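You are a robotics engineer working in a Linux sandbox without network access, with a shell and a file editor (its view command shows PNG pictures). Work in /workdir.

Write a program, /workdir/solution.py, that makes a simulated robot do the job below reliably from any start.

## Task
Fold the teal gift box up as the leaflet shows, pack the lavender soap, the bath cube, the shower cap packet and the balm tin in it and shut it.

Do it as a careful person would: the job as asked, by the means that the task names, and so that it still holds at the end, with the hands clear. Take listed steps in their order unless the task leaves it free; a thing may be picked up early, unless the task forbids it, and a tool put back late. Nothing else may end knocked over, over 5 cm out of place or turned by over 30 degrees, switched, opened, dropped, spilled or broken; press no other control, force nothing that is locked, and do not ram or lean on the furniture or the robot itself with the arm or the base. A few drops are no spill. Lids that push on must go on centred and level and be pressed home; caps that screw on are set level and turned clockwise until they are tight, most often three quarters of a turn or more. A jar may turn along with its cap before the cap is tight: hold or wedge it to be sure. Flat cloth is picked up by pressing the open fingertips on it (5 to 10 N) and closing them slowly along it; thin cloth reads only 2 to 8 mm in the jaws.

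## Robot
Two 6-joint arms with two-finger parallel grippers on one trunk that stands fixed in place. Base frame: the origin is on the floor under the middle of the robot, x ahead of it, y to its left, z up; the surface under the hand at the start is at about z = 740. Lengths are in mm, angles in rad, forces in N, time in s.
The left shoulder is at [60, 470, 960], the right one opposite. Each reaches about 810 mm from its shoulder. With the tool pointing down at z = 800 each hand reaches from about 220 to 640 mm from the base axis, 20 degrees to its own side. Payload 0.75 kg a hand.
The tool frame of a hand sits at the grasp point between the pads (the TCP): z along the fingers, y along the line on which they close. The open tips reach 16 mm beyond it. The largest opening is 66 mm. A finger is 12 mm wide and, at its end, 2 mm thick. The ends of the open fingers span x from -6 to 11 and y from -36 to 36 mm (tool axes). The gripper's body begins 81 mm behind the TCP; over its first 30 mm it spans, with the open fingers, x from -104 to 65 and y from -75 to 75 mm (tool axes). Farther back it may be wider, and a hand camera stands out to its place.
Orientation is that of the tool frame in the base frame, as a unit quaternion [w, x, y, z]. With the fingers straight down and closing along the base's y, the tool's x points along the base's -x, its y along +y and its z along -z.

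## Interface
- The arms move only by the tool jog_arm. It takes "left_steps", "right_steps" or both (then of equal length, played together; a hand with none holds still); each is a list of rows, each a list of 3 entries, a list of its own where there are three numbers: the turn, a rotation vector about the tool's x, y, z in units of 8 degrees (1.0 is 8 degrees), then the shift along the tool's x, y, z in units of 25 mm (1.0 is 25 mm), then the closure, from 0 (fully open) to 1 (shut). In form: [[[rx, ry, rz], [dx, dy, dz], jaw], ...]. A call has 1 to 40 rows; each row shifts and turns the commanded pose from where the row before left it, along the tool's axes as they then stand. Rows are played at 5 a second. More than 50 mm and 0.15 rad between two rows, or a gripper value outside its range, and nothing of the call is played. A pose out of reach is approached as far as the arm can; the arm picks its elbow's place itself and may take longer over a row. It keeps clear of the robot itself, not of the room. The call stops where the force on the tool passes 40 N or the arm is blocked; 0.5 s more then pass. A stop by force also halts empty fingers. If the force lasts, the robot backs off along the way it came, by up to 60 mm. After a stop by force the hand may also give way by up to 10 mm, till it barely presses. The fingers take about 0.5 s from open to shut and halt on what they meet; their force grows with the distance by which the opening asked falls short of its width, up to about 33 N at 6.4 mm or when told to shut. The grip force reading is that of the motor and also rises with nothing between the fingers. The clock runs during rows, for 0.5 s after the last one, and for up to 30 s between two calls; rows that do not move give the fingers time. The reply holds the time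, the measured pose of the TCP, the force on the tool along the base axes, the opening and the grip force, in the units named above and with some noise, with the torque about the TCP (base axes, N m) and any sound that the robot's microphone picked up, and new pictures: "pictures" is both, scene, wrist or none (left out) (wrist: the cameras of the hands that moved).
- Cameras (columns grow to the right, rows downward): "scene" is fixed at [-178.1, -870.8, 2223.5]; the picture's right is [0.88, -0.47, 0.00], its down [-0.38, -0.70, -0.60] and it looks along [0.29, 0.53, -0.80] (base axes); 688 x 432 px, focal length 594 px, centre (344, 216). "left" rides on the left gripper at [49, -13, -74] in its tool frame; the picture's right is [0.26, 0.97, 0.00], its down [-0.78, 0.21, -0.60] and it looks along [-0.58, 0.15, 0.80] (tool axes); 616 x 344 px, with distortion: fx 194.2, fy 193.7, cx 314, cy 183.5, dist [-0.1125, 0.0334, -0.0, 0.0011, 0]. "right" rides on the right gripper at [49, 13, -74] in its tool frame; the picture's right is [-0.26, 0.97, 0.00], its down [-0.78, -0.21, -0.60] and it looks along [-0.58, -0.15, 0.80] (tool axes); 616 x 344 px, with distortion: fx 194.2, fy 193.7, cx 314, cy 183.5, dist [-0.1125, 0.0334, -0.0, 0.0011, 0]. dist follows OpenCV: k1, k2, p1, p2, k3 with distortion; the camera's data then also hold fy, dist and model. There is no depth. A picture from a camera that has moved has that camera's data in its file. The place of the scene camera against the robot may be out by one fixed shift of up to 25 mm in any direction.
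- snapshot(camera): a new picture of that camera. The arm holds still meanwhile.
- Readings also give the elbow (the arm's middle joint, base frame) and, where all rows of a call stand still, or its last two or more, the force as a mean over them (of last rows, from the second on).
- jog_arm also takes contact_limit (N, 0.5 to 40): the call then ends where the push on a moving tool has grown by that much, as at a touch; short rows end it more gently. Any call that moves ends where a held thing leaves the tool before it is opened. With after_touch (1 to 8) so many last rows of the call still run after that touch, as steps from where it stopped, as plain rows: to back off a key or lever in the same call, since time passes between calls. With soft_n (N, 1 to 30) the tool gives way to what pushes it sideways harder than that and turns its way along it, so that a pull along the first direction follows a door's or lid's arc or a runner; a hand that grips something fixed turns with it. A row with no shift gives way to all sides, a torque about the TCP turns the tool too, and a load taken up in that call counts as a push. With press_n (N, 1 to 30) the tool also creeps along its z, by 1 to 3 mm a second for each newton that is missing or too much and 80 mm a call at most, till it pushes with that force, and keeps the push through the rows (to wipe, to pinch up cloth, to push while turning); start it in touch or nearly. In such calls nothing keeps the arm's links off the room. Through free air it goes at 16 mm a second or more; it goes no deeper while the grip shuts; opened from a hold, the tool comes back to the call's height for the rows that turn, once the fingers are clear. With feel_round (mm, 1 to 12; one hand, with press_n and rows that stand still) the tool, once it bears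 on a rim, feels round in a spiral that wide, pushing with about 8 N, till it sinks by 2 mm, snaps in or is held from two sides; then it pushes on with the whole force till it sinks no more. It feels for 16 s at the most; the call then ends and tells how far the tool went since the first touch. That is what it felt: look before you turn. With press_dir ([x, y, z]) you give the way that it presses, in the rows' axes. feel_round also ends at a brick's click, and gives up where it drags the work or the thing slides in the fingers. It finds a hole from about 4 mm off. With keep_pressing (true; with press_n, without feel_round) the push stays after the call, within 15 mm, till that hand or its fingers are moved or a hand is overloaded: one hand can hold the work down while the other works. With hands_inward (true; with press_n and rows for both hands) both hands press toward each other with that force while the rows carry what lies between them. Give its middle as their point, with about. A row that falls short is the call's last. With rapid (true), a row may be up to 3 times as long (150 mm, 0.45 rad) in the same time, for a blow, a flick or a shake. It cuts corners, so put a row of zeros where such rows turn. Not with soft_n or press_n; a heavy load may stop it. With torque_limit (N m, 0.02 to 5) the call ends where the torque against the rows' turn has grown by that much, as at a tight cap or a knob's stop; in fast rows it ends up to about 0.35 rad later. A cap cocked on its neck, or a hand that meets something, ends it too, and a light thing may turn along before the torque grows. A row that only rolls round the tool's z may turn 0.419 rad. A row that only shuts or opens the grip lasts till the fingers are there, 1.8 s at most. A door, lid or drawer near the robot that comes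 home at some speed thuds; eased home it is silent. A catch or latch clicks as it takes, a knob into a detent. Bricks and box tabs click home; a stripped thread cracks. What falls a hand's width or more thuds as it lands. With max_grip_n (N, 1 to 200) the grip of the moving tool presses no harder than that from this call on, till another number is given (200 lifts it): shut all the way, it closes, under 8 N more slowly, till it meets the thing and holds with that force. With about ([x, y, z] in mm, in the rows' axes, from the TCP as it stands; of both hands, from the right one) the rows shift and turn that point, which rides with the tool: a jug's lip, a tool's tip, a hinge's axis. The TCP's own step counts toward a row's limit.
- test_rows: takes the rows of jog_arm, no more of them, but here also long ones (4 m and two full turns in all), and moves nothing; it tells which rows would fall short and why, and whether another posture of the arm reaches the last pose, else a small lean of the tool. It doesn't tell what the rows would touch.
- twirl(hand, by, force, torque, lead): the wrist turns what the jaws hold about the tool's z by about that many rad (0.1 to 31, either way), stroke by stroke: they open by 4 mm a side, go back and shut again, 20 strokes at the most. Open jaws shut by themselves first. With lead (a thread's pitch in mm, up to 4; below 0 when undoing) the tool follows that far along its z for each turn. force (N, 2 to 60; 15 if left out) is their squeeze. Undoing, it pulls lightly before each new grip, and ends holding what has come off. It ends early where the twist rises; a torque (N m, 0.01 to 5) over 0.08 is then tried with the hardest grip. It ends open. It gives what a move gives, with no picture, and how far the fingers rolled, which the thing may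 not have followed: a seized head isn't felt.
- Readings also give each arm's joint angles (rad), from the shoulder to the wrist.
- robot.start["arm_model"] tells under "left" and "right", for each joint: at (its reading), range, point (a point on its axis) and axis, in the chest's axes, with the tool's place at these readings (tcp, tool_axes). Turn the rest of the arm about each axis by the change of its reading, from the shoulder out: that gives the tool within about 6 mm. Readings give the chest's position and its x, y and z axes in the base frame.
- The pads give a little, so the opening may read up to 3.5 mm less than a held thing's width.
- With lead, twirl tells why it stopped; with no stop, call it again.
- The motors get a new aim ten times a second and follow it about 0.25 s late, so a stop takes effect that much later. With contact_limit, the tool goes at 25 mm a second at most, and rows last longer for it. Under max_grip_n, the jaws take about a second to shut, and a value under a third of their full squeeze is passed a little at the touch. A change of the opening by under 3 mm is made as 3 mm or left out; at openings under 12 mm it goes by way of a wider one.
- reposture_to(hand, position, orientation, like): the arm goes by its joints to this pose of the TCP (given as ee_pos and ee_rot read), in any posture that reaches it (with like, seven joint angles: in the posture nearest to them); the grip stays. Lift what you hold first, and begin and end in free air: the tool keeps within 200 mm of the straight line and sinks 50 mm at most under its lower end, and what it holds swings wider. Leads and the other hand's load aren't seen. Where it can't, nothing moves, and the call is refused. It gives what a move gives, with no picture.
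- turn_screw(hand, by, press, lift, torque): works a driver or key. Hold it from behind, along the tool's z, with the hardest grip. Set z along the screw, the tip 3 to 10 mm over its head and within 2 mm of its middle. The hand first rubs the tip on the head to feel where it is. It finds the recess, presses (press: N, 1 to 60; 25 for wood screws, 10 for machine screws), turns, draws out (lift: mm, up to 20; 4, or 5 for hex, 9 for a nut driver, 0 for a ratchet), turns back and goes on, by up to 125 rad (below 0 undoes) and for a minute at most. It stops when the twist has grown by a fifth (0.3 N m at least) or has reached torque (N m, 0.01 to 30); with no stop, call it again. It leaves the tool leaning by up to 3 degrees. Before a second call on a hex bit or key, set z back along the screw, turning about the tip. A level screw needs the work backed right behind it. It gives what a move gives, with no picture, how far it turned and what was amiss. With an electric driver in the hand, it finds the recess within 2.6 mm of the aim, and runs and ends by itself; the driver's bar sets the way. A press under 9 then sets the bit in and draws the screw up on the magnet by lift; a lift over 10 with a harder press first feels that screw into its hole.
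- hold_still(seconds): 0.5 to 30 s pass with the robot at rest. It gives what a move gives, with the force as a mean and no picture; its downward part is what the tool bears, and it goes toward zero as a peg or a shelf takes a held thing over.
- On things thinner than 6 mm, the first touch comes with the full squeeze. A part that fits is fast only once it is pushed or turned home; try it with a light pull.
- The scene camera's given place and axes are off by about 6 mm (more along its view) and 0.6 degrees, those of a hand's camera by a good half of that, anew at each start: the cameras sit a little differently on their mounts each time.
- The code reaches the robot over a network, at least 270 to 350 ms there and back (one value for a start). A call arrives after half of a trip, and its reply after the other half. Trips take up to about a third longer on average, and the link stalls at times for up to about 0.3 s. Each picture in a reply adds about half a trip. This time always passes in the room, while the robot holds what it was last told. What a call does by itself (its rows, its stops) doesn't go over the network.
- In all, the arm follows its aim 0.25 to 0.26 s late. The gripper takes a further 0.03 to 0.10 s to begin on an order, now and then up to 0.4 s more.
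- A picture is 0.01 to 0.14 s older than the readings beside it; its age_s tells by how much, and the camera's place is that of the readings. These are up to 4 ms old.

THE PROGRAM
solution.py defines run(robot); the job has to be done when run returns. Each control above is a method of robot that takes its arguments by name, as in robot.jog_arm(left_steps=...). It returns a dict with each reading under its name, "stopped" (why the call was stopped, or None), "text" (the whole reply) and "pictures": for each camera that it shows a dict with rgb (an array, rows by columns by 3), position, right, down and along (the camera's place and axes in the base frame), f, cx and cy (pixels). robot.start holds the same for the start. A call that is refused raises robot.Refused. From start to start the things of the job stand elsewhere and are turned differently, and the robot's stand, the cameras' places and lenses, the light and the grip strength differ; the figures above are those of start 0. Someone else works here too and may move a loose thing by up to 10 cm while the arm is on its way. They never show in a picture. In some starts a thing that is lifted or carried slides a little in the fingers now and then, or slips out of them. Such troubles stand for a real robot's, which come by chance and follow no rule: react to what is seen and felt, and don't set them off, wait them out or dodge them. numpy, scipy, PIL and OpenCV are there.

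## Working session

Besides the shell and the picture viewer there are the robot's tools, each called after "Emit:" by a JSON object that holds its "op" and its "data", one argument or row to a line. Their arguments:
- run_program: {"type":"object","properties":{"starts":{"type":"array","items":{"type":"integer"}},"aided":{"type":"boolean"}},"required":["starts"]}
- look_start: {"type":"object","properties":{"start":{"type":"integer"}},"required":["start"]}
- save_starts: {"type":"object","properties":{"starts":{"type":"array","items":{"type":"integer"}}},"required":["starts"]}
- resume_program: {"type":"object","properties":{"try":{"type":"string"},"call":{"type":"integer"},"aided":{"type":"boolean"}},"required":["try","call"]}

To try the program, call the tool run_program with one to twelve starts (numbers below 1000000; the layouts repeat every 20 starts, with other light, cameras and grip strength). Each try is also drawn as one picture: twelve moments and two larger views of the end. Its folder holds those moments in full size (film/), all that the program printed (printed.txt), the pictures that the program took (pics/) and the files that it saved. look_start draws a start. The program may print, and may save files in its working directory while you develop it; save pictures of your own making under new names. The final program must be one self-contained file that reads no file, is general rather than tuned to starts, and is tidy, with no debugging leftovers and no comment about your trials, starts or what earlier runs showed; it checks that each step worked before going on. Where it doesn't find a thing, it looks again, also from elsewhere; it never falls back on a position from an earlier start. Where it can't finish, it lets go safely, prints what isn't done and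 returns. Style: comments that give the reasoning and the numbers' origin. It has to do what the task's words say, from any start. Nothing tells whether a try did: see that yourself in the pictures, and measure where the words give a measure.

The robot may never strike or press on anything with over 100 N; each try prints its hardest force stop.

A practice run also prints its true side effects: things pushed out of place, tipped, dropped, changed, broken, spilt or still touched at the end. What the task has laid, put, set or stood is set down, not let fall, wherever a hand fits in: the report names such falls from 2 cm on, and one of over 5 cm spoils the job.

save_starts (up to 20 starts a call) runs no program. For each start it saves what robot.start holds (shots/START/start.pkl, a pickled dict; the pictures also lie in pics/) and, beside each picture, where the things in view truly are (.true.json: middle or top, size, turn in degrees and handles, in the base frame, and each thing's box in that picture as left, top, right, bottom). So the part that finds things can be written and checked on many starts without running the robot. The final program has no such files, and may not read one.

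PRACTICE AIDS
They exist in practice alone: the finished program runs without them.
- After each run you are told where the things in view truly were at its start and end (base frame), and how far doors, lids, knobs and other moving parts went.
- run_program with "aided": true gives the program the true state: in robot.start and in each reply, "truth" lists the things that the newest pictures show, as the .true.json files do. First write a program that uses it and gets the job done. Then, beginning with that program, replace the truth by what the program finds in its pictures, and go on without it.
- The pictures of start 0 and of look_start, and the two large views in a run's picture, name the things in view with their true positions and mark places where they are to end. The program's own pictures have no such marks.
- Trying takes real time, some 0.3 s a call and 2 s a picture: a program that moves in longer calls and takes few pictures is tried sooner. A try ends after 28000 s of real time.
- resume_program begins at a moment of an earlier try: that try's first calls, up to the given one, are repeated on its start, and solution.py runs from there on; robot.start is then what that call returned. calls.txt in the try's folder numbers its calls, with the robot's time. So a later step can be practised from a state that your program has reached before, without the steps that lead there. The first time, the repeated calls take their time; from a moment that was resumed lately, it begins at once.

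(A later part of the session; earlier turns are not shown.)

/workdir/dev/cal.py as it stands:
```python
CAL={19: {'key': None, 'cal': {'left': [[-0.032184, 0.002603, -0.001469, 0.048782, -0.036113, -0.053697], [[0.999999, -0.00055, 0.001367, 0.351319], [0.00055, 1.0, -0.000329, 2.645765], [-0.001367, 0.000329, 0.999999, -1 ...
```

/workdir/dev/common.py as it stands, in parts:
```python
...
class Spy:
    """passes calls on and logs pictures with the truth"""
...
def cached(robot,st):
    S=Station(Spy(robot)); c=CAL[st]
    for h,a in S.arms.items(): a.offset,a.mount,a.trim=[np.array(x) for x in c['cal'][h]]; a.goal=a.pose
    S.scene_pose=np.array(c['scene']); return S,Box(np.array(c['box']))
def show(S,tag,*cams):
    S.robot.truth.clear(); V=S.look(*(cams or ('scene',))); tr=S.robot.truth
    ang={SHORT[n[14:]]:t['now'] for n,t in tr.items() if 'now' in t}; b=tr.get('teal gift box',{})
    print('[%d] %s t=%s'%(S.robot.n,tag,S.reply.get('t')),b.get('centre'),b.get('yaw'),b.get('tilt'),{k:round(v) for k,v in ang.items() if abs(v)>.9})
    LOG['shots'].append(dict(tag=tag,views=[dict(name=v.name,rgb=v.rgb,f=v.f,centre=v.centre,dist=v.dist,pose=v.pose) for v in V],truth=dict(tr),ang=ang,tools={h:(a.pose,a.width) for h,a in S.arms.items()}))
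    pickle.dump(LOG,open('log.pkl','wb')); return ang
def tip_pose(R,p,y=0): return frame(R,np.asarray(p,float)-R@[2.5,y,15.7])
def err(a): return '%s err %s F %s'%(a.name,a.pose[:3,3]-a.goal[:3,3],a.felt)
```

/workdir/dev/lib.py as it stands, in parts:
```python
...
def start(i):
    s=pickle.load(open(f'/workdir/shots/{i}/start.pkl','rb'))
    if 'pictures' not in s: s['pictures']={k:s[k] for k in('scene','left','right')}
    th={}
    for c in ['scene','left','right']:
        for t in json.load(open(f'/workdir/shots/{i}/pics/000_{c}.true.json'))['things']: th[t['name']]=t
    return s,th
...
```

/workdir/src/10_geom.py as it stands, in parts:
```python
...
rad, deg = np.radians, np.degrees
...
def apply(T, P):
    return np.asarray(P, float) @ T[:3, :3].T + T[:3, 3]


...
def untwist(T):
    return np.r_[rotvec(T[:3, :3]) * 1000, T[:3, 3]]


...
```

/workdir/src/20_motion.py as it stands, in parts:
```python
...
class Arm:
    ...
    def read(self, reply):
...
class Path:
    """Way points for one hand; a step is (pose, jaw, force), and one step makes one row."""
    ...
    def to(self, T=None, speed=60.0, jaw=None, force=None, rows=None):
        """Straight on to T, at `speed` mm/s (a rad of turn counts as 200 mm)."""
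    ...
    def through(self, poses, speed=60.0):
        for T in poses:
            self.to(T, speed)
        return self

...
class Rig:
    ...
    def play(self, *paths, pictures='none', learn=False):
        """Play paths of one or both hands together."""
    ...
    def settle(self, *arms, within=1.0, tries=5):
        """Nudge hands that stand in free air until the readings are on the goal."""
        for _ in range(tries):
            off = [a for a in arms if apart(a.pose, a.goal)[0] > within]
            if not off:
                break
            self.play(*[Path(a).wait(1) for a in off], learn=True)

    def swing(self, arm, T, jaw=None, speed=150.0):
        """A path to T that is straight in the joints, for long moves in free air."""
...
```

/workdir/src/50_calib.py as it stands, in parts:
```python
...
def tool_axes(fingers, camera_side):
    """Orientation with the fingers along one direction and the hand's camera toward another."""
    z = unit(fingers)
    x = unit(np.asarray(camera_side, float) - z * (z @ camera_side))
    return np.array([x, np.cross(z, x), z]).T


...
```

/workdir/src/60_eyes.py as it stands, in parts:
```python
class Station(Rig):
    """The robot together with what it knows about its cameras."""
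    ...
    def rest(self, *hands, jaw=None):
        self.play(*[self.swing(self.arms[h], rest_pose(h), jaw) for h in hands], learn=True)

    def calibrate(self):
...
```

```bash
cd /workdir && cat src/40_vision.py src/50_calib.py src/60_eyes.py; cat dev/common.py dev/mk.sh dev/exp2.py dev/exp3.py dev/exp4.py dev/cache.py dev/sheet.py dev/lib.py dev/t9.py
```

```text
# --------------------------------------------------------------------------
# Pictures
# --------------------------------------------------------------------------
class View:
    """One picture with its camera; `pose` is the camera's (x right, y down, z along)."""

    def __init__(self, name, data):
        self.name = name
        self.rgb = data['rgb']
        self.f = np.array([data['f'], data.get('fy', data['f'])])
        self.centre = np.array([data['cx'], data['cy']]) - 0.5     # pixel middles are whole numbers
        self.dist = np.array(data.get('dist', np.zeros(5)), float)
        U, _, V = np.linalg.svd(np.array([data['right'], data['down'], data['along']]).T)
        self.given = self.pose = frame(U @ V, data['position'])
        image = self.rgb.astype(np.float32)
        self.red, self.green = image[..., 0].copy(), image[..., 1].copy()
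        r, g, b = cv2.split(cv2.GaussianBlur(image, (0, 0), 0.7))
        teal = (g - r > 0.25 * g + 5) & (b > 0.6 * g) & (b < 1.45 * g)
        dark = (np.maximum(np.maximum(r, g), b) < 70) & ~teal       # the robot
        self.teal, self.dark = teal.astype(np.float32), dark.astype(np.float32)
        self.light = 1 - self.teal - self.dark

    def project(self, P, pose=None):
        """Pixels of points, and which of them are in the picture."""
        X = apply(inv(self.pose if pose is None else pose), P)
        z = np.maximum(X[..., 2], 1e-3)
        x, y = X[..., 0] / z, X[..., 1] / z
        r2 = x * x + y * y
        k1, k2, p1, p2, k3 = self.dist
        gain = 1 + r2 * (k1 + r2 * (k2 + r2 * k3))
        uv = np.stack([x * gain + 2 * p1 * x * y + p2 * (r2 + 2 * x * x),
                       y * gain + p1 * (r2 + 2 * y * y) + 2 * p2 * x * y], -1) * self.f + self.centre
        size = np.array(self.rgb.shape[1::-1])
        return np.clip(uv, -1e4, 1e4), (X[..., 2] > 10) & np.all((uv > 1) & (uv < size - 2), -1)

    def sample(self, image, uv, outside=0.0):
        uv = uv.astype(np.float32)
        if uv.ndim == 2:
            return self.sample(image, uv[:, None], outside)[:, 0]
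        return cv2.remap(image, uv[..., 0], uv[..., 1], cv2.INTER_LINEAR, borderValue=outside)


class Rims:
    """The rim points of a box that a view should show, and where the picture has them."""

    def __init__(self, view, box, reach, pose=None):
        pose = view.pose if pose is None else pose
        frames = box.frames()
        F = np.array([frames[n] for n in NAMES])[RIM_PANEL]
        P = np.einsum('nij,nj->ni', F[:, :3, :3], RIM_POINT) + F[:, :3, 3]
        out, face = np.einsum('nij,nj->ni', F[:, :3, :3], RIM_OUT), F[:, :3, 2]
        along = np.cross(face, out)
        ray = P - pose[:3, 3]
        depth = np.linalg.norm(ray, axis=1)
        # `away` is across the line of sight and off the panel; the outer of the card's two faces makes the edge.
        away = unit(np.cross(along, ray))
        away *= np.where((away * out).sum(1) < 0, -1, 1)[:, None]
        lift = np.sign((face * away).sum(1)) * CARD / 2
        P = P + face * lift[:, None]
        pixel = depth / view.f[0]
        hits = panel_hits(frames, pose[:3, 3], unit(P + away * (2.5 * pixel)[:, None] - pose[:3, 3]))
        hidden = panel_hits(frames, pose[:3, 3], unit(P - away * (1.5 * pixel)[:, None] - pose[:3, 3]))
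        hidden[np.arange(len(P)), RIM_PANEL] = np.inf
        uv, seen = view.project(P, pose)
        keep = seen & np.isinf(hits.min(1)) & (hidden.min(1) > depth - 4)
        self.view, self.panel = view, RIM_PANEL[keep]
        self.local = RIM_POINT[keep] + np.outer(lift[keep], [0, 0, 1])
        P, uv = P[keep], uv[keep]
        tangent = unit(view.project(P + along[keep] * 0.5, pose)[0] - uv)
        n = np.c_[tangent[:, 1], -tangent[:, 0]]
        self.normal = n * np.sign(((view.project(P + away[keep] * 0.5, pose)[0] - uv) * n).sum(1))[:, None]
        self.expected = len(P)
        self.found = uv
        if len(P):
            self.search(uv, reach)

    def search(self, uv, reach):
        """Look along each normal for the step from teal to a light background."""
        view = self.view
        s = np.arange(-reach - 3, reach + 3.01, 0.5)
        line = uv[:, None] + s[None, :, None] * self.normal[:, None]
        red = view.sample(view.red, line, np.nan)
        fits = (view.sample(view.teal, line)[:, :-12] > 0.5) & (view.sample(view.light, line)[:, 12:] > 0.5)
        step = np.nan_to_num(red[:, 8:-4] - red[:, 4:-8])
        s = s[6:-6]
        k = np.argmax(step * fits * np.exp(-0.5 * (s / reach) ** 2), 1)
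        i = np.arange(len(k))
        good = fits[i, k] & (step[i, k] > 25) & (k > 0) & (k < len(s) - 1)
        k = np.clip(k, 1, len(s) - 2)
        a, b, c = step[i, k - 1], step[i, k], step[i, k + 1]
        # Blur draws the step 0.2 px into the darker card.
        d = s[k] + 0.5 * np.clip(0.5 * (a - c) / np.minimum(a - 2 * b + c, -1e-6), -1, 1) + 0.2
        self.found = (uv + d[:, None] * self.normal)[good]
        self.panel, self.local, self.normal = self.panel[good], self.local[good], self.normal[good]

    def misses(self, frames, pose=None):
        """Pixels by which the model's rims lie outside those found."""
        F = np.array([frames[n] for n in NAMES])[self.panel]
        P = np.einsum('nij,nj->ni', F[:, :3, :3], self.local) + F[:, :3, 3]
        return ((self.view.project(P, pose)[0] - self.found) * self.normal).sum(1)


def locate_camera(view, box, reaches):
    """Camera pose that lays the box's rims on the picture, its weight matrix, and the points that agree."""
    pose, frames = view.pose, box.frames()
    loose = np.array([100, 100, 100, 20, 20, 20.0])     # mrad, mm: only there to keep poor views solvable
    for reach in reaches:
        rims = Rims(view, box, reach, pose)
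        if len(rims.found) < 25:
            return pose, np.zeros((6, 6)), 0
        fit = least_squares(lambda x: np.r_[rims.misses(frames, pose @ twist(x)), x / loose * reach / 10],
                            np.zeros(6), loss='cauchy', f_scale=reach / 6, x_scale=loose, max_nfev=12)
        pose = pose @ twist(fit.x)
    return pose, fit.jac[:-6].T @ fit.jac[:-6], int((np.abs(fit.fun[:-6]) < 0.7).sum())


def find_blank(views, cell=4.0):
    """Rough pose of the flat blank: its outline is tried at every turn against the teal on the table."""
    xs, ys = np.arange(-100, 1000, cell), np.arange(-800, 800, cell)
    grid = np.stack([*np.meshgrid(xs, ys), np.full((len(ys), len(xs)), TABLE_Z)], -1)
    vote = np.zeros(grid.shape[:2], np.float32)
    for view in views:
        uv, seen = view.project(grid)
        vote += seen * view.sample(view.teal - view.light, uv) * (1.0 if view.name == 'scene' else 0.3)
    half, best = int(370 / cell), (-np.inf,)
    vote = cv2.copyMakeBorder(vote, half, half, half, half, cv2.BORDER_CONSTANT, value=0)
    for yaw in rad(np.arange(0, 360, 3.0)):
        shape = np.zeros((2 * half + 1,) * 2, np.uint8)
        for *_, outline in PANELS.values():
            cv2.fillConvexPoly(shape, np.int32(np.round(outline @ Rz(yaw)[:2, :2].T / cell + half)), 1)
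        shape = 2.0 * shape - cv2.dilate(shape, np.ones((13, 13)))      # -1 in a band around it
        _, score, _, (i, j) = cv2.minMaxLoc(cv2.matchTemplate(vote, shape.astype(np.float32), cv2.TM_CCORR))
        best = max(best, (score, xs[i], ys[j], yaw))
    return on_table(*best[1:]), best[0] * cell ** 2


# --------------------------------------------------------------------------
# Calibration.  The flat blank is a large target of known shape, so a few
# pictures of it give each arm's joint offsets and each camera's true mount.
# --------------------------------------------------------------------------
def tool_axes(fingers, camera_side):
    """Orientation with the fingers along one direction and the hand's camera toward another."""
    z = unit(fingers)
    x = unit(np.asarray(camera_side, float) - z * (z @ camera_side))
    return np.array([x, np.cross(z, x), z]).T


def rest_pose(hand):
    """Up and to the arm's own side, out of the other arm's way."""
    side = np.sign(SHOULDER[hand][1])
    return frame(Rz(-side * rad(35)) @ DOWN, (290, side * 330, 960))


def calibration_poses(hand, target, count):
    """Poses above the table that show `target` and tell most about the twelve unknowns of an arm."""
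    side = np.sign(SHOULDER[hand][1])
    rng = np.random.default_rng(0)
    options = []
    while len(options) < 150:
        p = np.array([rng.uniform(310, 470), side * rng.uniform(-20, 260), rng.uniform(840, 900)])
        fingers = unit(target + np.r_[rng.uniform(-90, 90, 2), 0] - p)
        spin = rng.uniform(-np.pi, np.pi)
        T = frame(tool_axes(fingers, (np.cos(spin), np.sin(spin), 0)), p)
        q = ik(hand, T, np.array([0, 0, 0, 0, 1.2, 0]))
        if fingers[2] < -0.68 and in_range(q, 0.2) and q[4] > 0.35 and abs(q[3]) < 1.3 and abs(q[5]) < 2:
            J = np.array([untwist(inv(T) @ fk(hand, q + d)) for d in np.eye(6) / 1000]).T
            options.append((q[5], T, np.hstack([J, np.eye(6)]) / np.array([2, 2, 2, 0.5, 0.5, 0.5])[:, None]))
    known = np.diag(1 / np.r_[[60.0] * 6, [6.0] * 3, [4.0] * 3] ** 2)
    chosen = []
    for _ in range(count):
        best = max(range(len(options)), key=lambda i: np.linalg.slogdet(known + options[i][2].T @ options[i][2])[1])
        chosen.append(options.pop(best))
        known = known + chosen[-1][2].T @ chosen[-1][2]
    return [T for _, T, _ in sorted(chosen, key=lambda c: c[0])]


def solve_calibration(shots, blank):
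    """Offsets and mounts of both arms and the blank's pose, from (hand, joints, mount, camera in box frame, weight)."""
    # Spreads as stated for the robot: some degrees a joint; about 0.3 degrees and 4 mm a mount.
    spread = np.r_[np.tile(np.r_[[60.0] * 6, [5.0] * 3, [4.0] * 3], 2), 100, 50, 50]

    def unpack(x):
        pose = on_table(blank[0, 3] + x[25], blank[1, 3] + x[26], yaw_of(blank) + x[24] / 1000)
        return {h: (x[12 * i:12 * i + 6] / 1000, twist(x[12 * i + 6:12 * i + 12])) for i, h in enumerate(HANDS)}, pose

    def errors(x):
        arms, pose = unpack(x)
        return [root @ untwist(inv(pose @ seen) @ fk(h, q + arms[h][0]) @ mount @ arms[h][1])
                for h, q, mount, seen, root in shots]

    fit = least_squares(lambda x: np.concatenate(errors(x) + [x / spread]), np.zeros(27), x_scale=spread,
                        loss='soft_l1', f_scale=2)
    return (*unpack(fit.x), np.array([np.linalg.norm(e) for e in errors(fit.x)]))


def weight_root(hessian):
    """Whitening for a camera pose: the picture's own doubt (1 px) plus that of the readings (1.5 mrad, 0.4 mm)."""
    cov = np.linalg.inv(hessian + 1e-6 * np.eye(6)) + np.diag([1.5, 1.5, 1.5, 0.4, 0.4, 0.4]) ** 2
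    return np.linalg.cholesky(np.linalg.inv(cov)).T


class Station(Rig):
    """The robot together with what it knows about its cameras."""

    def __init__(self, robot):
        super().__init__(robot)
        self.scene_pose = None
        self.mounts = {h: inv(fk(h, self.arms[h].q)) @ View(h, self.picture(h)).given for h in HANDS}

    def picture(self, camera):
        return self.robot.snapshot(camera=camera)['pictures'][camera]

    def look(self, *cameras):
        """New pictures, with the cameras where they truly are."""
        views = [View(name, self.picture(name)) for name in cameras]
        for view in views:
            if view.name != 'scene':
                arm = self.arms[view.name]
                view.q = ik(arm.name, view.given @ inv(self.mounts[arm.name]), arm.q)
                view.pose = fk(arm.name, view.q + arm.offset) @ self.mounts[arm.name] @ arm.mount
            elif self.scene_pose is not None:
                view.pose = self.scene_pose
        return views

    def rest(self, *hands, jaw=None):
        self.play(*[self.swing(self.arms[h], rest_pose(h), jaw) for h in hands], learn=True)

    def calibrate(self):
        self.rest(*HANDS)
        scene, = self.look('scene')
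        blank, _ = find_blank([scene])
        shots = []
        for hand, arm in self.arms.items():
            for T in calibration_poses(hand, apply(blank, (0, 60, 0)), 7):
                self.play(self.swing(arm, T), learn=True)
                view, = self.look(hand)
                start = blank if any(s[0] == hand for s in shots) else find_blank([view])[0]
                seen, hessian, count = locate_camera(view, Box(start), (35, 25, 15, 8, 4, 3))
                print('calib', hand, count)
                if count > 60:
                    shots.append((hand, view.q, self.mounts[hand], inv(start) @ seen, weight_root(hessian)))
                    found, blank, misfit = solve_calibration(shots, blank)
                    arm.offset, arm.mount = found[hand]
                    arm.goal = arm.pose
            self.rest(hand)
        for hand, arm in self.arms.items():
            arm.offset, arm.mount = found[hand]
            arm.goal = arm.pose
            print(hand, arm.offset * 1000, untwist(arm.mount))
        print('misfit', misfit, 'blank', blank[:2, 3], deg(yaw_of(blank)))
        self.scene_pose = locate_camera(scene, Box(blank), (20, 12, 6, 3, 3))[0]
        return Box(blank)

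import pickle
np.set_printoptions(precision=1,suppress=True,linewidth=200)
SHORT={'front wall':'front','wall top':'top','inner wall':'inner','back wall':'back','lid':'lid','lid flap':'flap','right side':'side+','left side':'side-','right front ear':'ear_f+','left front ear':'ear_f-','right back ear':'ear_b+','left back ear':'ear_b-','right lid wing':'wing+','left lid wing':'wing-'}
class Spy:
    """passes calls on and logs pictures with the truth"""
    def __init__(s,robot): s.r=robot; s.start=robot.start; s.Refused=robot.Refused; s.truth={}; s.n=0
    def __getattr__(s,k):
        def f(**kw):
            r=getattr(s.r,k)(**kw); s.n+=1
            if r.get('pictures'):
                for t in r.get('truth',[]): s.truth[t['name']]=t
            for key in r:
                if 'sound' in key or 'hear' in key: print('   SOUND',key,r[key])
            return r
        return f
LOG=dict(shots=[])
def cached(robot,st):
    S=Station(Spy(robot)); c=CAL[st]
    for h,a in S.arms.items(): a.offset,a.mount,a.trim=[np.array(x) for x in c['cal'][h]]; a.goal=a.pose
    S.scene_pose=np.array(c['scene']); return S,Box(np.array(c['box']))
def show(S,tag,*cams):
    S.robot.truth.clear(); V=S.look(*(cams or ('scene',))); tr=S.robot.truth
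    ang={SHORT[n[14:]]:t['now'] for n,t in tr.items() if 'now' in t}; b=tr.get('teal gift box',{})
    print('[%d] %s t=%s'%(S.robot.n,tag,S.reply.get('t')),b.get('centre'),b.get('yaw'),b.get('tilt'),{k:round(v) for k,v in ang.items() if abs(v)>.9})
    LOG['shots'].append(dict(tag=tag,views=[dict(name=v.name,rgb=v.rgb,f=v.f,centre=v.centre,dist=v.dist,pose=v.pose) for v in V],truth=dict(tr),ang=ang,tools={h:(a.pose,a.width) for h,a in S.arms.items()}))
    pickle.dump(LOG,open('log.pkl','wb')); return ang
def tip_pose(R,p,y=0): return frame(R,np.asarray(p,float)-R@[2.5,y,15.7])
def err(a): return '%s err %s F %s'%(a.name,a.pose[:3,3]-a.goal[:3,3],a.felt)
cd /workdir; cat src/[1-8]*.py dev/cal.py dev/common.py "$@" > solution.py
import pickle
np.set_printoptions(precision=1,suppress=True,linewidth=200)
def run(robot):
    S=Station(robot); box=S.calibrate(); L,R=S.arms['left'],S.arms['right']
    out=dict(cal={h:(a.offset,a.mount,a.trim) for h,a in S.arms.items()},scene=S.scene_pose,box=box.pose,shots=[])
    rng=np.random.default_rng(0)
    T0=frame(Rz(rad(-45))@Ry(rad(-15))@DOWN,(400,100,830))
    S.play(S.swing(L,T0))
    for i in range(10):
        T=shifted(T0,rng.uniform(-30,30,3)); S.play(Path(L).to(T),learn=True); e=[L.pose[:3,3]-T[:3,3]]
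        for k in range(3): S.play(Path(L).wait(1),learn=True); e.append(L.pose[:3,3]-T[:3,3])
        print(*e)
    # the right gripper seen by the left camera
    S.rest('left')
    G=frame(Rz(rad(45))@Ry(rad(-80))@DOWN,(440,-10,850))
    def shot(jaw):
        v,=S.look('left'); out['shots'].append(dict(view=dict(rgb=v.rgb,f=v.f,centre=v.centre,dist=v.dist),cam=v.pose,tool=R.pose,w=R.width,own=L.pose))
    for jaw in (0,1):
      for roll in ((0,45,90,135,180) if jaw==0 else (180,135,90,45,0)):
        G2=G@frame(Rz(rad(roll-90)))
        S.play(S.swing(R,G2,jaw=jaw))
        if (jaw,roll)==(0,0): S.play(S.swing(L,frame(Rz(rad(-45))@Ry(rad(-25))@DOWN,(400,30,965))))
        shot(jaw)
    pickle.dump(out,open('log.pkl','wb'))
def run(robot):
    S,box=cached(robot,19); L,R=S.arms['left'],S.arms['right']; B=box.pose; Rb=B[:3,:3]
    S.rest('left','right')
    # right hand presses on the back wall / floor
    Rh=tool_axes((.25,.35,-1),(-1,-1,0))
    S.play(S.swing(R,tip_pose(Rh,apply(B,(20,60,40))),jaw=1))
    S.play(Path(R).to(tip_pose(Rh,apply(B,(20,60,8)))),learn=True); S.settle(R)
    for z in (4,2,0,-2):
        S.play(Path(R).to(tip_pose(Rh,apply(B,(20,60,z))))); print(z,err(R))
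    for f in (3,6,10):
        S.play(Path(R).to(tip_pose(Rh,apply(B,(20,60,2))),force=(0,0,-f),rows=3)); print('f',f,err(R))
    show(S,'hold')
    for tilt,x in ((58,-40),(40,0)):
        t=rad(tilt); Rt=Rb@tool_axes((0,np.sin(t),-np.cos(t)),(1,0,0)); yf=33*(1 if Rt[2,1]<0 else -1)
        P=lambda y,z:tip_pose(Rt,apply(B,(x,y,z)),yf)
        S.play(S.swing(L,P(-205,40),jaw=0)); S.play(Path(L).to(P(-200,5)),learn=True); S.settle(L)
        S.play(Path(L).to(P(-200,0),force=(0,0,-2),rows=3)); print(err(L))
        for y in (-190,-183,-175,-165):
            S.play(Path(L).to(P(y,0),speed=20)); print(y,err(L)); show(S,'scoop%d_%d'%(tilt,y),'scene','left')
        S.play(Path(L).to(P(-160,15),speed=20,force=(0,0,0))); print(err(L)); show(S,'lift','scene','left')
        S.play(Path(L).to(P(-205,15)).to(P(-205,40))); show(S,'away')
def run(robot):
    S,box=cached(robot,19); L,R=S.arms['left'],S.arms['right']; B=box.pose; Rb=B[:3,:3]
    S.rest('left','right')
    Rh=Rb@tool_axes((0,-.7,-1),(0,1,0))
    S.play(S.swing(R,tip_pose(Rh,apply(B,(0,40,40))),jaw=0))
    S.play(Path(R).to(tip_pose(Rh,apply(B,(0,40,8)))),learn=True)
    S.play(Path(R).to(tip_pose(Rh,apply(B,(0,40,2))),force=(0,0,-10),rows=4)); print(err(R))
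    Rt=Rb@tool_axes((-.55,.3,-1),(0,-1,0)); Y=-40
    P=lambda x,z:tip_pose(Rt,apply(B,(x,Y,z)))
    A=lambda a,r:P(96+r*np.cos(rad(a)),1+r*np.sin(rad(a)))
    S.play(S.swing(L,P(160,40),jaw=1)); S.play(Path(L).to(P(156,4)),learn=True); S.settle(L)
    S.play(Path(L).to(P(154,0.5),force=(0,0,-.5),rows=3)); print(err(L))
    S.play(Path(L).to(P(140,0.5),speed=20)); print(err(L)); show(S,'push','scene','left')
    S.play(Path(L).to(A(10,44),force=(0,0,0),speed=20).through([A(a,42) for a in(20,30,40,45)],20)); print(err(L)); show(S,'45','scene','left')
    S.play(Path(L).through([A(a,42) for a in(40,30,20)],20)); print(err(L)); show(S,'back20','scene','left')
    last=20
    for top in (90,120,150):
        S.play(Path(L).through([A(a,42) for a in np.arange(last,top+1,10)],30)); print(err(L)); show(S,'at%d'%top,'scene','left')
        S.play(Path(L).through([A(a,42) for a in np.arange(top,19,-10)],30)); show(S,'rel%d'%top,'scene','left')
        S.robot.hold_still(seconds=20); show(S,'wait','scene','left')
import pickle,sys,numpy as np,glob,os
C=pickle.load(open('/workdir/dev/cal.pkl','rb')) if os.path.exists('/workdir/dev/cal.pkl') else {}
for d in sys.argv[1:]:
    o=pickle.load(open(d+'/log.pkl','rb')); st=int(d.rstrip('/').split('start')[1])
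    C[st]=dict(key=o.get('key'),cal={h:[np.round(x,6).tolist() for x in v] for h,v in o['cal'].items()},scene=o['scene'].round(6).tolist(),box=o['box'].round(6).tolist())
pickle.dump(C,open('/workdir/dev/cal.pkl','wb'))
open('/workdir/dev/cal.py','w').write('CAL='+repr(C)+'\n')
# usage: sheet.py RUN_DIR cols scale cams(comma) [tag regex] [crop x0,y0,x1,y1]
import sys,re,pickle,cv2,numpy as np
o=pickle.load(open(sys.argv[1]+'/log.pkl','rb')); cols=int(sys.argv[2]); k=float(sys.argv[3]); cams=sys.argv[4].split(','); pat=sys.argv[5] if len(sys.argv)>5 else '.'
crop=[int(x) for x in sys.argv[6].split(',')] if len(sys.argv)>6 else None
ims=[]
for i,s in enumerate(o['shots']):
    if not re.search(pat,'%d:%s'%(i,s['tag'])): continue
    for v in s['views']:
        if v['name'] not in cams: continue
        im=((v['rgb'][...,::-1]/255.)**.7*255).astype('u1')
        if crop: im=im[crop[1]:crop[3],crop[0]:crop[2]]
        im=cv2.resize(im,None,fx=k,fy=k,interpolation=cv2.INTER_CUBIC if k>1 else cv2.INTER_AREA); cv2.putText(im,'%d:%s'%(i,s['tag']),(3,14),0,.5,(0,0,255),1); ims.append(im)
H=max(i.shape[0] for i in ims);W=max(i.shape[1] for i in ims)
ims=[cv2.copyMakeBorder(i,0,H-i.shape[0],0,W-i.shape[1],0) for i in ims]
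while len(ims)%cols: ims.append(ims[0]*0)
cv2.imwrite('/workdir/tmp/v.png',np.vstack([np.hstack(ims[r:r+cols]) for r in range(0,len(ims),cols)]))
import glob,pickle,json,sys,time
for _f in sorted(glob.glob('/workdir/src/[1-8]*.py')): exec(compile(open(_f).read(),_f,'exec'))
np.set_printoptions(precision=1,suppress=True,linewidth=200)
def start(i):
    s=pickle.load(open(f'/workdir/shots/{i}/start.pkl','rb'))
    if 'pictures' not in s: s['pictures']={k:s[k] for k in('scene','left','right')}
    th={}
    for c in ['scene','left','right']:
        for t in json.load(open(f'/workdir/shots/{i}/pics/000_{c}.true.json'))['things']: th[t['name']]=t
    return s,th
def draw(view,box,k=1,pose=None,col=(0,0,255),im=None):
    if im is None: im=cv2.resize(view.rgb[...,::-1],None,fx=k,fy=k,interpolation=cv2.INTER_CUBIC)
    F=box.frames()
    for n in NAMES:
        O=PANELS[n][3]; P=np.vstack([a+(b-a)*np.linspace(0,1,12)[:,None] for a,b in zip(O,np.roll(O,-1,0))])
        P=apply(F[n],np.c_[P,0*P[:,0]+CARD/2]); uv,ok=view.project(P,pose); uv=np.int32(((uv+.5)*k-.5)*8)
        for i in range(len(P)-1):
            if ok[i] and ok[i+1]: cv2.line(im,tuple(map(int,uv[i])),tuple(map(int,uv[i+1])),col,1,cv2.LINE_AA,3)
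    return im
exec(open('/workdir/dev/lib.py').read())
def mkview(d,pose):
    v=View('left',dict(rgb=d['rgb'],f=d['f'][0],fy=d['f'][1],cx=d['centre'][0]+.5,cy=d['centre'][1]+.5,dist=d['dist'],right=pose[:3,0],down=pose[:3,1],along=pose[:3,2],position=pose[:3,3])); return v
if __name__=='__main__':
  o=pickle.load(open('runs/005_start19/log.pkl','rb')); ims=[]
  for s in o['shots']:
    v=mkview(s['view'],s['cam']); im=cv2.convertScaleAbs(((v.rgb[...,::-1]/255.)**.6*255))
    for p in [(0,0,0),(-6,s['w']/2,16),(6,s['w']/2,16),(-6,-s['w']/2,16),(6,-s['w']/2,16)]:
        uv,ok=v.project(apply(s['tool'],p)); cv2.circle(im,tuple(map(int,uv.round())),1,(0,0,255),-1)
    ims.append(im)
  ims+=[im*0]*2
  cv2.imwrite('tmp/v.png',np.vstack([np.hstack(ims[i:i+3]) for i in range(0,12,3)]))
```

View /workdir/start0/pics/000_scene.png

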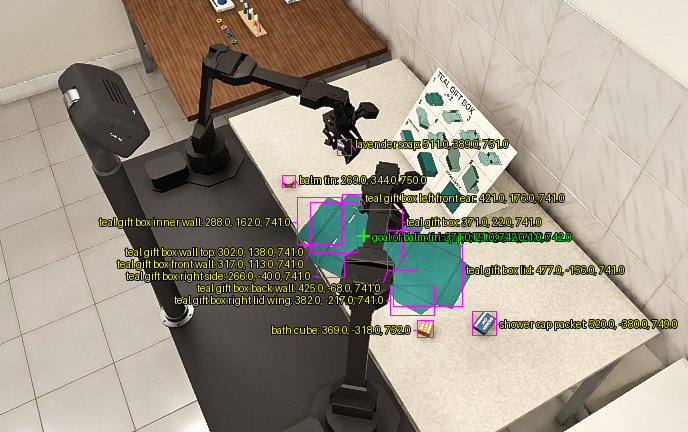

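```bash
cd /workdir && cat > dev/t12.py <<'E'
exec(open('/workdir/dev/lib.py').read())
for i in range(20):
    s,th=start(i); b=th['teal gift box']
    print(i,np.round(b['centre'][:2]) if 'centre' in b else b, round(b['yaw']), *[(n[:4],*[int(v) for v in (th[n].get('centre') or th[n].get('top'))[:2]]) for n in ('lavender soap','balm tin','bath cube','shower cap packet') if n in th])
s,th=start(0)
for n in ('teal gift box','teal gift box lid','teal gift box inner wall','bath cube'): print(th[n])
E
python3 dev/t12.py; cat runs/006_start19/printed.txt | tail -30
```

```text
0 [371.  22.] -149 ('lave', 511, 389) ('balm', 269, 344) ('bath', 369, -318) ('show', 520, -380)
1 [472.  66.] 170 ('lave', 581, 322) ('balm', 300, 267) ('bath', 322, -291) ('show', 403, -358)
2 [352. -44.] -178 ('lave', 286, 356) ('balm', 555, 300) ('bath', 596, -532) ('show', 376, -458)
3 [407.  37.] 168 ('lave', 514, 405) ('balm', 382, 521) ('bath', 409, -344) ('show', 492, -357)
4 [348. -30.] -155 ('lave', 408, 293) ('balm', 285, 288) ('bath', 229, -271) ('show', 476, -436)
5 [414. -45.] 163 ('lave', 543, 287) ('balm', 423, 384) ('bath', 533, -380) ('show', 551, -280)
6 [438.  40.] 154 ('lave', 570, 424) ('balm', 380, 306) ('bath', 426, -335) ('show', 689, -149)
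7 [369. -27.] -26 ('lave', 599, 450) ('balm', 314, 382) ('bath', 643, -429) ('show', 400, -311)
8 [432.  86.] -169 ('lave', 612, 397) ('balm', 584, 486) ('bath', 534, -394) ('show', 660, -223)
9 [443. -15.] 168 ('lave', 413, 381) ('balm', 573, 213) ('bath', 396, -425) ('show', 590, -416)
10 [396.   4.] 151 ('lave', 509, 259) ('balm', 316, 335) ('bath', 337, -371) ('show', 407, -378)
11 [445.  64.] -178 ('lave', 521, 374) ('balm', 421, 403) ('bath', 625, -328) ('show', 288, -282)
12 [460. -18.] -173 ('lave', 474, 337) ('balm', 388, 340) ('bath', 647, -354) ('show', 572, -274)
13 [472.   1.] 175 ('lave', 483, 269) ('balm', 401, 378) ('bath', 317, -373) ('show', 415, -399)
14 [472. 101.] -174 ('lave', 277, 398) ('balm', 309, 320) ('bath', 358, -366) ('show', 419, -474)
15 [403. -57.] -173 ('lave', 367, 276) ('balm', 493, 416) ('bath', 627, -447) ('show', 630, -360)
16 [420.  95.] -171 ('lave', 409, 341) ('balm', 333, 477) ('bath', 577, -355) ('show', 564, -269)
17 [367.  58.] -173 ('lave', 527, 268) ('balm', 270, 332) ('bath', 558, -384) ('show', 335, -392)
18 [455.   2.] 177 ('lave', 558, 401) ('balm', 434, 432) ('bath', 646, -309) ('show', 640, -206)
19 [440.  63.] -177 ('lave', 318, 325) ('balm', 582, 297) ('bath', 569, -326) ('show', 528, -432)
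{'name': 'teal gift box', 'centre': [371.0, 22.0, 741.0], 'size': [192.0, 159.0, 2.0], 'yaw': -149.0, 'tilt': 0, 'foot_top_z': [740.0, 742.0], 'box': [326, -1, 465, 143]}
{'name': 'teal gift box lid', 'centre': [477.0, -156.0, 741.0], 'moves': 'turns', 'axis': [-0.86, -0.51, 0.0], 'pivot': [438.0, -91.0, 741.0], 'now': 0.0, 'shut_open': [90.0, 0.0], 'box': [248, 105, 365, 210]}
{'name': 'teal gift box inner wall', 'centre': [288.0, 162.0, 741.0], 'handles': [[279.0, 177.0, 741.0]], 'moves': 'turns', 'axis': [0.86, 0.51, 0.0], 'pivot': [301.0, 140.0, 741.0], 'now': -0.0, 'shut_open': [90.0, 0.0], 'box': [471, -26, 544, 89]}
{'name': 'bath cube', 'centre': [369.0, -318.0, 752.0], 'size': [34.0, 34.0, 24.0], 'yaw': 39.0, 'tilt': 0, 'foot_top_z': [740.0, 764.0], 'box': [194, 118, 224, 147]}
0 right err [1.9 1.3 5. ] F [3.5 4.8 0.3]
-2 right err [2.3 1.7 7. ] F [-0.3  0.7  1.1]
f 3 right err [1.  0.2 2.6] F [5.5 6.4 5.1]
f 6 right err [0.9 0.2 2.6] F [0.1 1.6 5.3]
f 10 right err [-0.  -0.5  2.5] F [2.1 1.7 7.6]
[18] hold t=32.3 [438.0, 61.0, 741.0] -177.0 0 {}
left err [-0.1 -0.2  0.9] F [-1.1 -1.   4.3]
-190 left err [1.2 8.5 0.8] F [-2.6 12.6 10.8]
[29] scoop58_-190 t=52.0 [437.0, 60.0, 741.0] -177.0 0 {}
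-183 left err [ 3.9 10.8  1.3] F [-1.3 10.1  7.3]
[32] scoop58_-183 t=54.9 [437.0, 60.0, 741.0] -177.0 0 {}
-175 left err [5.6 7.6 1.4] F [5.6 5.9 3.2]
[35] scoop58_-175 t=57.7 [439.0, 58.0, 741.0] -178.0 0 {}
-165 left err [ 7.  10.5  1.3] F [6.4 8.3 4.2]
[38] scoop58_-165 t=60.7 [444.0, 54.0, 741.0] 179.0 0 {}
left err [ 5.8 12.4 -1.2] F [ 2.5 10.6 -0.4]
[41] lift t=64.0 [445.0, 53.0, 741.0] 178.0 0 {'inner': 7, 'top': 7}
[43] away t=67.8 [445.0, 53.0, 741.0] 178.0 0 {}
left err [-0.7  0.3  0.8] F [ 0.2 -0.7  2.9]
-190 left err [1.4 8.1 0.7] F [-6.4  9.3  9.2]
[52] scoop40_-190 t=81.8 [445.0, 53.0, 741.0] 178.0 0 {}
-183 left err [ 3.3 11.4  0.7] F [-2.4 12.8  9.9]
[55] scoop40_-183 t=84.6 [445.0, 53.0, 741.0] 178.0 0 {}
-175 left err [0.5 3.7 1.3] F [-5.1  3.4  2.5]
[58] scoop40_-175 t=87.4 [445.0, 53.0, 741.0] 178.0 0 {}
-165 left err [ 6.6 11.5  1. ] F [-0.2  9.8  6.3]
[61] scoop40_-165 t=90.5 [446.0, 52.0, 741.0] 178.0 0 {}
left err [ 6.9 14.5 -2.7] F [ 3.6 12.1  0.6]
[64] lift t=93.9 [447.0, 51.0, 741.0] 177.0 0 {'inner': 7, 'top': 6}
[66] away t=97.8 [447.0, 52.0, 741.0] 177.0 0 {}
```

```bash
cd /workdir && cat > dev/exp4.py <<'E'
def run(robot):
    S,box=cached(robot,19); L,R=S.arms['left'],S.arms['right']; B=box.pose; Rb=B[:3,:3]
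    S.rest('left','right')
    Rh=Rb@tool_axes((0,-.8,-1),(0,1,0))
    S.play(S.swing(R,tip_pose(Rh,apply(B,(0,50,40))),jaw=0))
    S.play(Path(R).to(tip_pose(Rh,apply(B,(0,50,8)))),learn=True)
    S.play(Path(R).to(tip_pose(Rh,apply(B,(0,50,2))),force=(0,0,-10),rows=4)); print(err(R))
    Rt=Rb@tool_axes((0,.45,-1),(-1,0,0)); Y=-30
    P=lambda x,z:tip_pose(Rt,apply(B,(x+4,Y,z)))
    A=lambda a,r:P(96+r*np.cos(rad(a)),1+r*np.sin(rad(a)))
    S.play(S.swing(L,P(160,40),jaw=1)); S.play(Path(L).to(P(156,4)),learn=True); S.settle(L)
    S.play(Path(L).to(P(154,0.5),force=(0,0,-.5),rows=3)); print(err(L))
    S.play(Path(L).to(P(140,0.5),speed=20)); print(err(L)); show(S,'push','scene','left')
    S.play(Path(L).to(A(10,44),force=(0,0,0),speed=20).through([A(a,42) for a in(20,30,40,45)],20)); print(err(L)); show(S,'45','scene','left')
    S.play(Path(L).through([A(a,42) for a in(40,30,20)],20)); print(err(L)); show(S,'back20','scene','left')
    last=20
    for top in (90,120,150):
        S.play(Path(L).through([A(a,42) for a in np.arange(last,top+1,10)],30)); print(err(L)); show(S,'at%d'%top,'scene','left')
        S.play(Path(L).through([A(a,42) for a in np.arange(top,19,-10)],30)); show(S,'rel%d'%top,'scene','left')
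        S.robot.hold_still(seconds=20); show(S,'wait','scene','left')
E
sh dev/mk.sh dev/exp4.py
```

```text
(no output)
```

Emit:
{"op": "run_program", "data": {
  "starts": [19],
  "aided": true
}}

```text
start 19: the program ran to its end; ended at 151 s after 50 calls; force stops 0; side effects: guest box is still touched; picture: runs/008_start19/film.png
truly, at the start (base frame, mm): teal gift box middle [440.0, 63.0, 741.0], turned -177.0 degrees; lavender soap middle [318.0, 325.0, 751.0], turned -116.0 degrees; teal gift box inside top [440.0, 62.0, 742.0], turned -177.0 degrees; bath cube middle [569.0, -326.0, 752.0], turned -103.0 degrees; shower cap packet middle [528.0, -432.0, 749.0], turned -101.0 degrees; balm tin middle [582.0, 297.0, 750.0], turned -24.0 degrees; teal gift box right lid wing middle [340.0, -155.0, 741.0], turned to 0.0 degrees (shut 90.0, open 0.0); teal gift box wall top middle [432.0, 197.0, 741.0], turned to -0.0 degrees (shut 90.0, open 0.0); teal gift box right front ear middle [312.0, 162.0, 741.0], turned to -0.0 degrees (shut 90.0, open 0.0); teal gift box front wall middle [434.0, 168.0, 741.0], turned to -0.0 degrees (shut 90.0, open 0.0); teal gift box inner wall middle [430.0, 224.0, 741.0], turned to -0.0 degrees (shut 90.0, open 0.0); teal gift box lid middle [452.0, -145.0, 741.0], turned to 0.0 degrees (shut 90.0, open 0.0); teal gift box lid flap middle [458.0, -242.0, 741.0], turned to 0.0 degrees (shut 90.0, open 0.0); teal gift box right back ear middle [325.0, -49.0, 741.0], turned to 0.0 degrees (shut 90.0, open 0.0); teal gift box right side middle [318.0, 56.0, 741.0], turned to 0.0 degrees (shut 90.0, open 0.0); teal gift box back wall middle [446.0, -43.0, 741.0], turned to -0.0 degrees (shut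 90.0, open 0.0)
truly, at the end (base frame, mm): teal gift box middle [444.0, 57.0, 741.0], turned -179.0 degrees; lavender soap middle [318.0, 325.0, 751.0], turned -116.0 degrees; teal gift box inside top [444.0, 56.0, 742.0], turned -179.0 degrees; bath cube middle [569.0, -326.0, 752.0], turned -103.0 degrees; shower cap packet middle [528.0, -432.0, 749.0], turned -101.0 degrees; balm tin middle [582.0, 297.0, 750.0], turned -24.0 degrees; teal gift box back wall middle [447.0, -48.0, 741.0], turned to 0.1 degrees (shut 90.0, open 0.0); teal gift box right side middle [322.0, 54.0, 741.0], turned to 0.8 degrees (shut 90.0, open 0.0); teal gift box right front ear middle [320.0, 161.0, 741.0], turned to -0.0 degrees (shut 90.0, open 0.0); teal gift box right back ear middle [325.0, -51.0, 741.0], turned to 0.1 degrees (shut 90.0, open 0.0); teal gift box left back ear middle [569.0, -45.0, 741.0], turned to 0.1 degrees (shut 90.0, open 0.0); teal gift box left side middle [566.0, 60.0, 741.0], turned to 0.1 degrees (shut 90.0, open 0.0); teal gift box lid middle [449.0, -150.0, 741.0], turned to -0.1 degrees (shut 90.0, open 0.0); teal gift box front wall middle [442.0, 163.0, 741.0], turned to 0.1 degrees (shut 90.0, open 0.0); teal gift box wall top middle [441.0, 191.0, 741.0], turned to -0.0 degrees (shut 90.0, open 0.0); teal gift box right lid wing middle [337.0, -157.0, 741.0], turned to 0.0 degrees (shut 90.0, open 0.0)
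truly, parts that move: teal gift box right lid wing turns from 90 (shut) to 0 (open) degrees: 0 at the start, 0 to 0 on the way, 0 at the end; teal gift box wall top turns from 90 (shut) to 0 (open) degrees: -0 at the start, -0 to -0 on the way, -0 at the end; teal gift box right front ear turns from 90 (shut) to 0 (open) degrees: -0 at the start, -0 to -0 on the way, -0 at the end; teal gift box front wall turns from 90 (shut) to 0 (open) degrees: -0 at the start, -0 to 0.1 on the way, 0.1 at the end; teal gift box inner wall turns from 90 (shut) to 0 (open) degrees: -0 at the start, -0 to -0 on the way, -0 at the end; teal gift box lid turns from 90 (shut) to 0 (open) degrees: 0 at the start, -0.1 to 0 on the way, -0.1 at the end; teal gift box lid flap turns from 90 (shut) to 0 (open) degrees: 0 at the start, 0 to 0 on the way, 0 at the end; teal gift box right back ear turns from 90 (shut) to 0 (open) degrees: 0 at the start, 0 to 0.1 on the way, 0.1 at the end
right err [ 0.1 -0.5  4.6] F [ 0.2  5.1 10.6]
left err [0.9 0.2 0.6] F [-1.3  1.8 -1.3]
left err [-8.1 -1.1  0.1] F [-6.1  1.2  1.9]
[17] push t=36.4 [443.0, 59.0, 741.0] -178.0 0 {}
left err [-0.5  0.1  0.5] F [-2.5  1.5 -1. ]
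[20] 45 t=40.9 [445.0, 58.0, 741.0] -179.0 0 {}
left err [ 0.9 -0.  -0.7] F [ 1.   0.  -1.9]
[23] back20 t=44.3 [445.0, 58.0, 741.0] -179.0 0 {}
left err [ 1.2 -1.3  0.8] F [ 0.8 -2.4 -0.8]
[26] at90 t=49.8 [445.0, 58.0, 741.0] -179.0 0 {}
[29] rel90 t=55.3 [445.0, 58.0, 741.0] -179.0 0 {}
[32] wait t=55.3 [445.0, 57.0, 741.0] -179.0 0 {}
left err [ 1.1 -0.5  0. ] F [ 5.5 -4.7 -0.3]
[35] at120 t=83.8 [445.0, 57.0, 741.0] -179.0 0 {}
[38] rel120 t=90.4 [445.0, 57.0, 741.0] -179.0 0 {}
[41] wait t=90.4 [445.0, 57.0, 741.0] -179.0 0 {}
left err [1.  0.4 0.6] F [ 0.   0.  -0.5]
[44] at150 t=120.1 [444.0, 57.0, 741.0] -179.0 0 {}
[47] rel150 t=128.2 [444.0, 57.0, 741.0] -179.0 0 {}
[50] wait t=128.2 [444.0, 57.0, 741.0] -179.0 0 {}
```

```bash
cd /workdir && python3 dev/sheet.py runs/008_start19 2 1 left,scene '^[01]:' && ls runs/008_start19/film
```

```text
00_0s.png
01_22s.png
02_37s.png
03_45s.png
04_50s.png
05_77s.png
06_84s.png
07_91s.png
08_113s.png
09_120s.png
10_150s.png
11_151s.png
```

View /workdir/tmp/v.png

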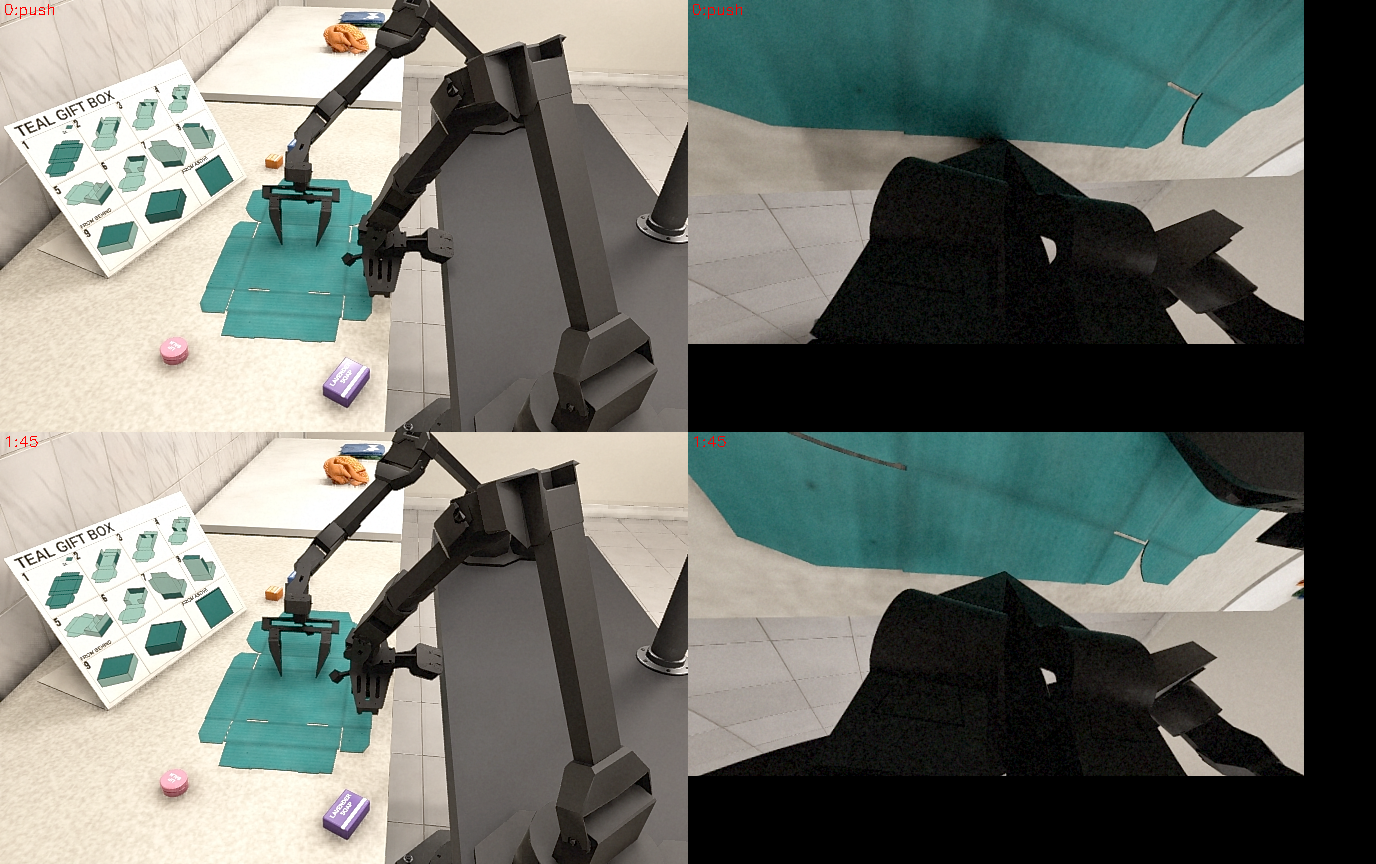

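```bash
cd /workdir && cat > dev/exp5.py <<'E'
def run(robot):
    S=Station(robot); box=S.calibrate()
    pickle.dump(dict(key=startkey(robot),cal={h:(a.offset,a.mount,a.trim) for h,a in S.arms.items()},scene=S.scene_pose,box=box.pose),open('log.pkl','wb'))
E
python3 - <<'E'
import re
s=open('dev/common.py').read()
s=s.replace("def cached(robot,st):\n    S=Station(Spy(robot)); c=CAL[st]","""def startkey(robot): return [round(v) for v in robot.start['left_ee_pos']+robot.start['right_ee_pos']]
def cached(robot,st=None):
    k=np.array(startkey(robot))
    if st is None: st=[s for s,c in CAL.items() if c['key'] is not None and np.abs(k-c['key']).max()<2][0]
    S=Station(Spy(robot)); c=CAL[st]""")
open('dev/common.py','w').write(s)
s=open('src/60_eyes.py').read()
s=s.replace("                print('calib', hand, count)\n","").replace("            print(hand, arm.offset * 1000, untwist(arm.mount))\n","").replace("print('misfit', misfit, 'blank'","print('misfit', len(misfit), misfit.max(), 'blank'")
open('src/60_eyes.py','w').write(s)
E
sh dev/mk.sh dev/exp5.py
```

```text
(no output)
```

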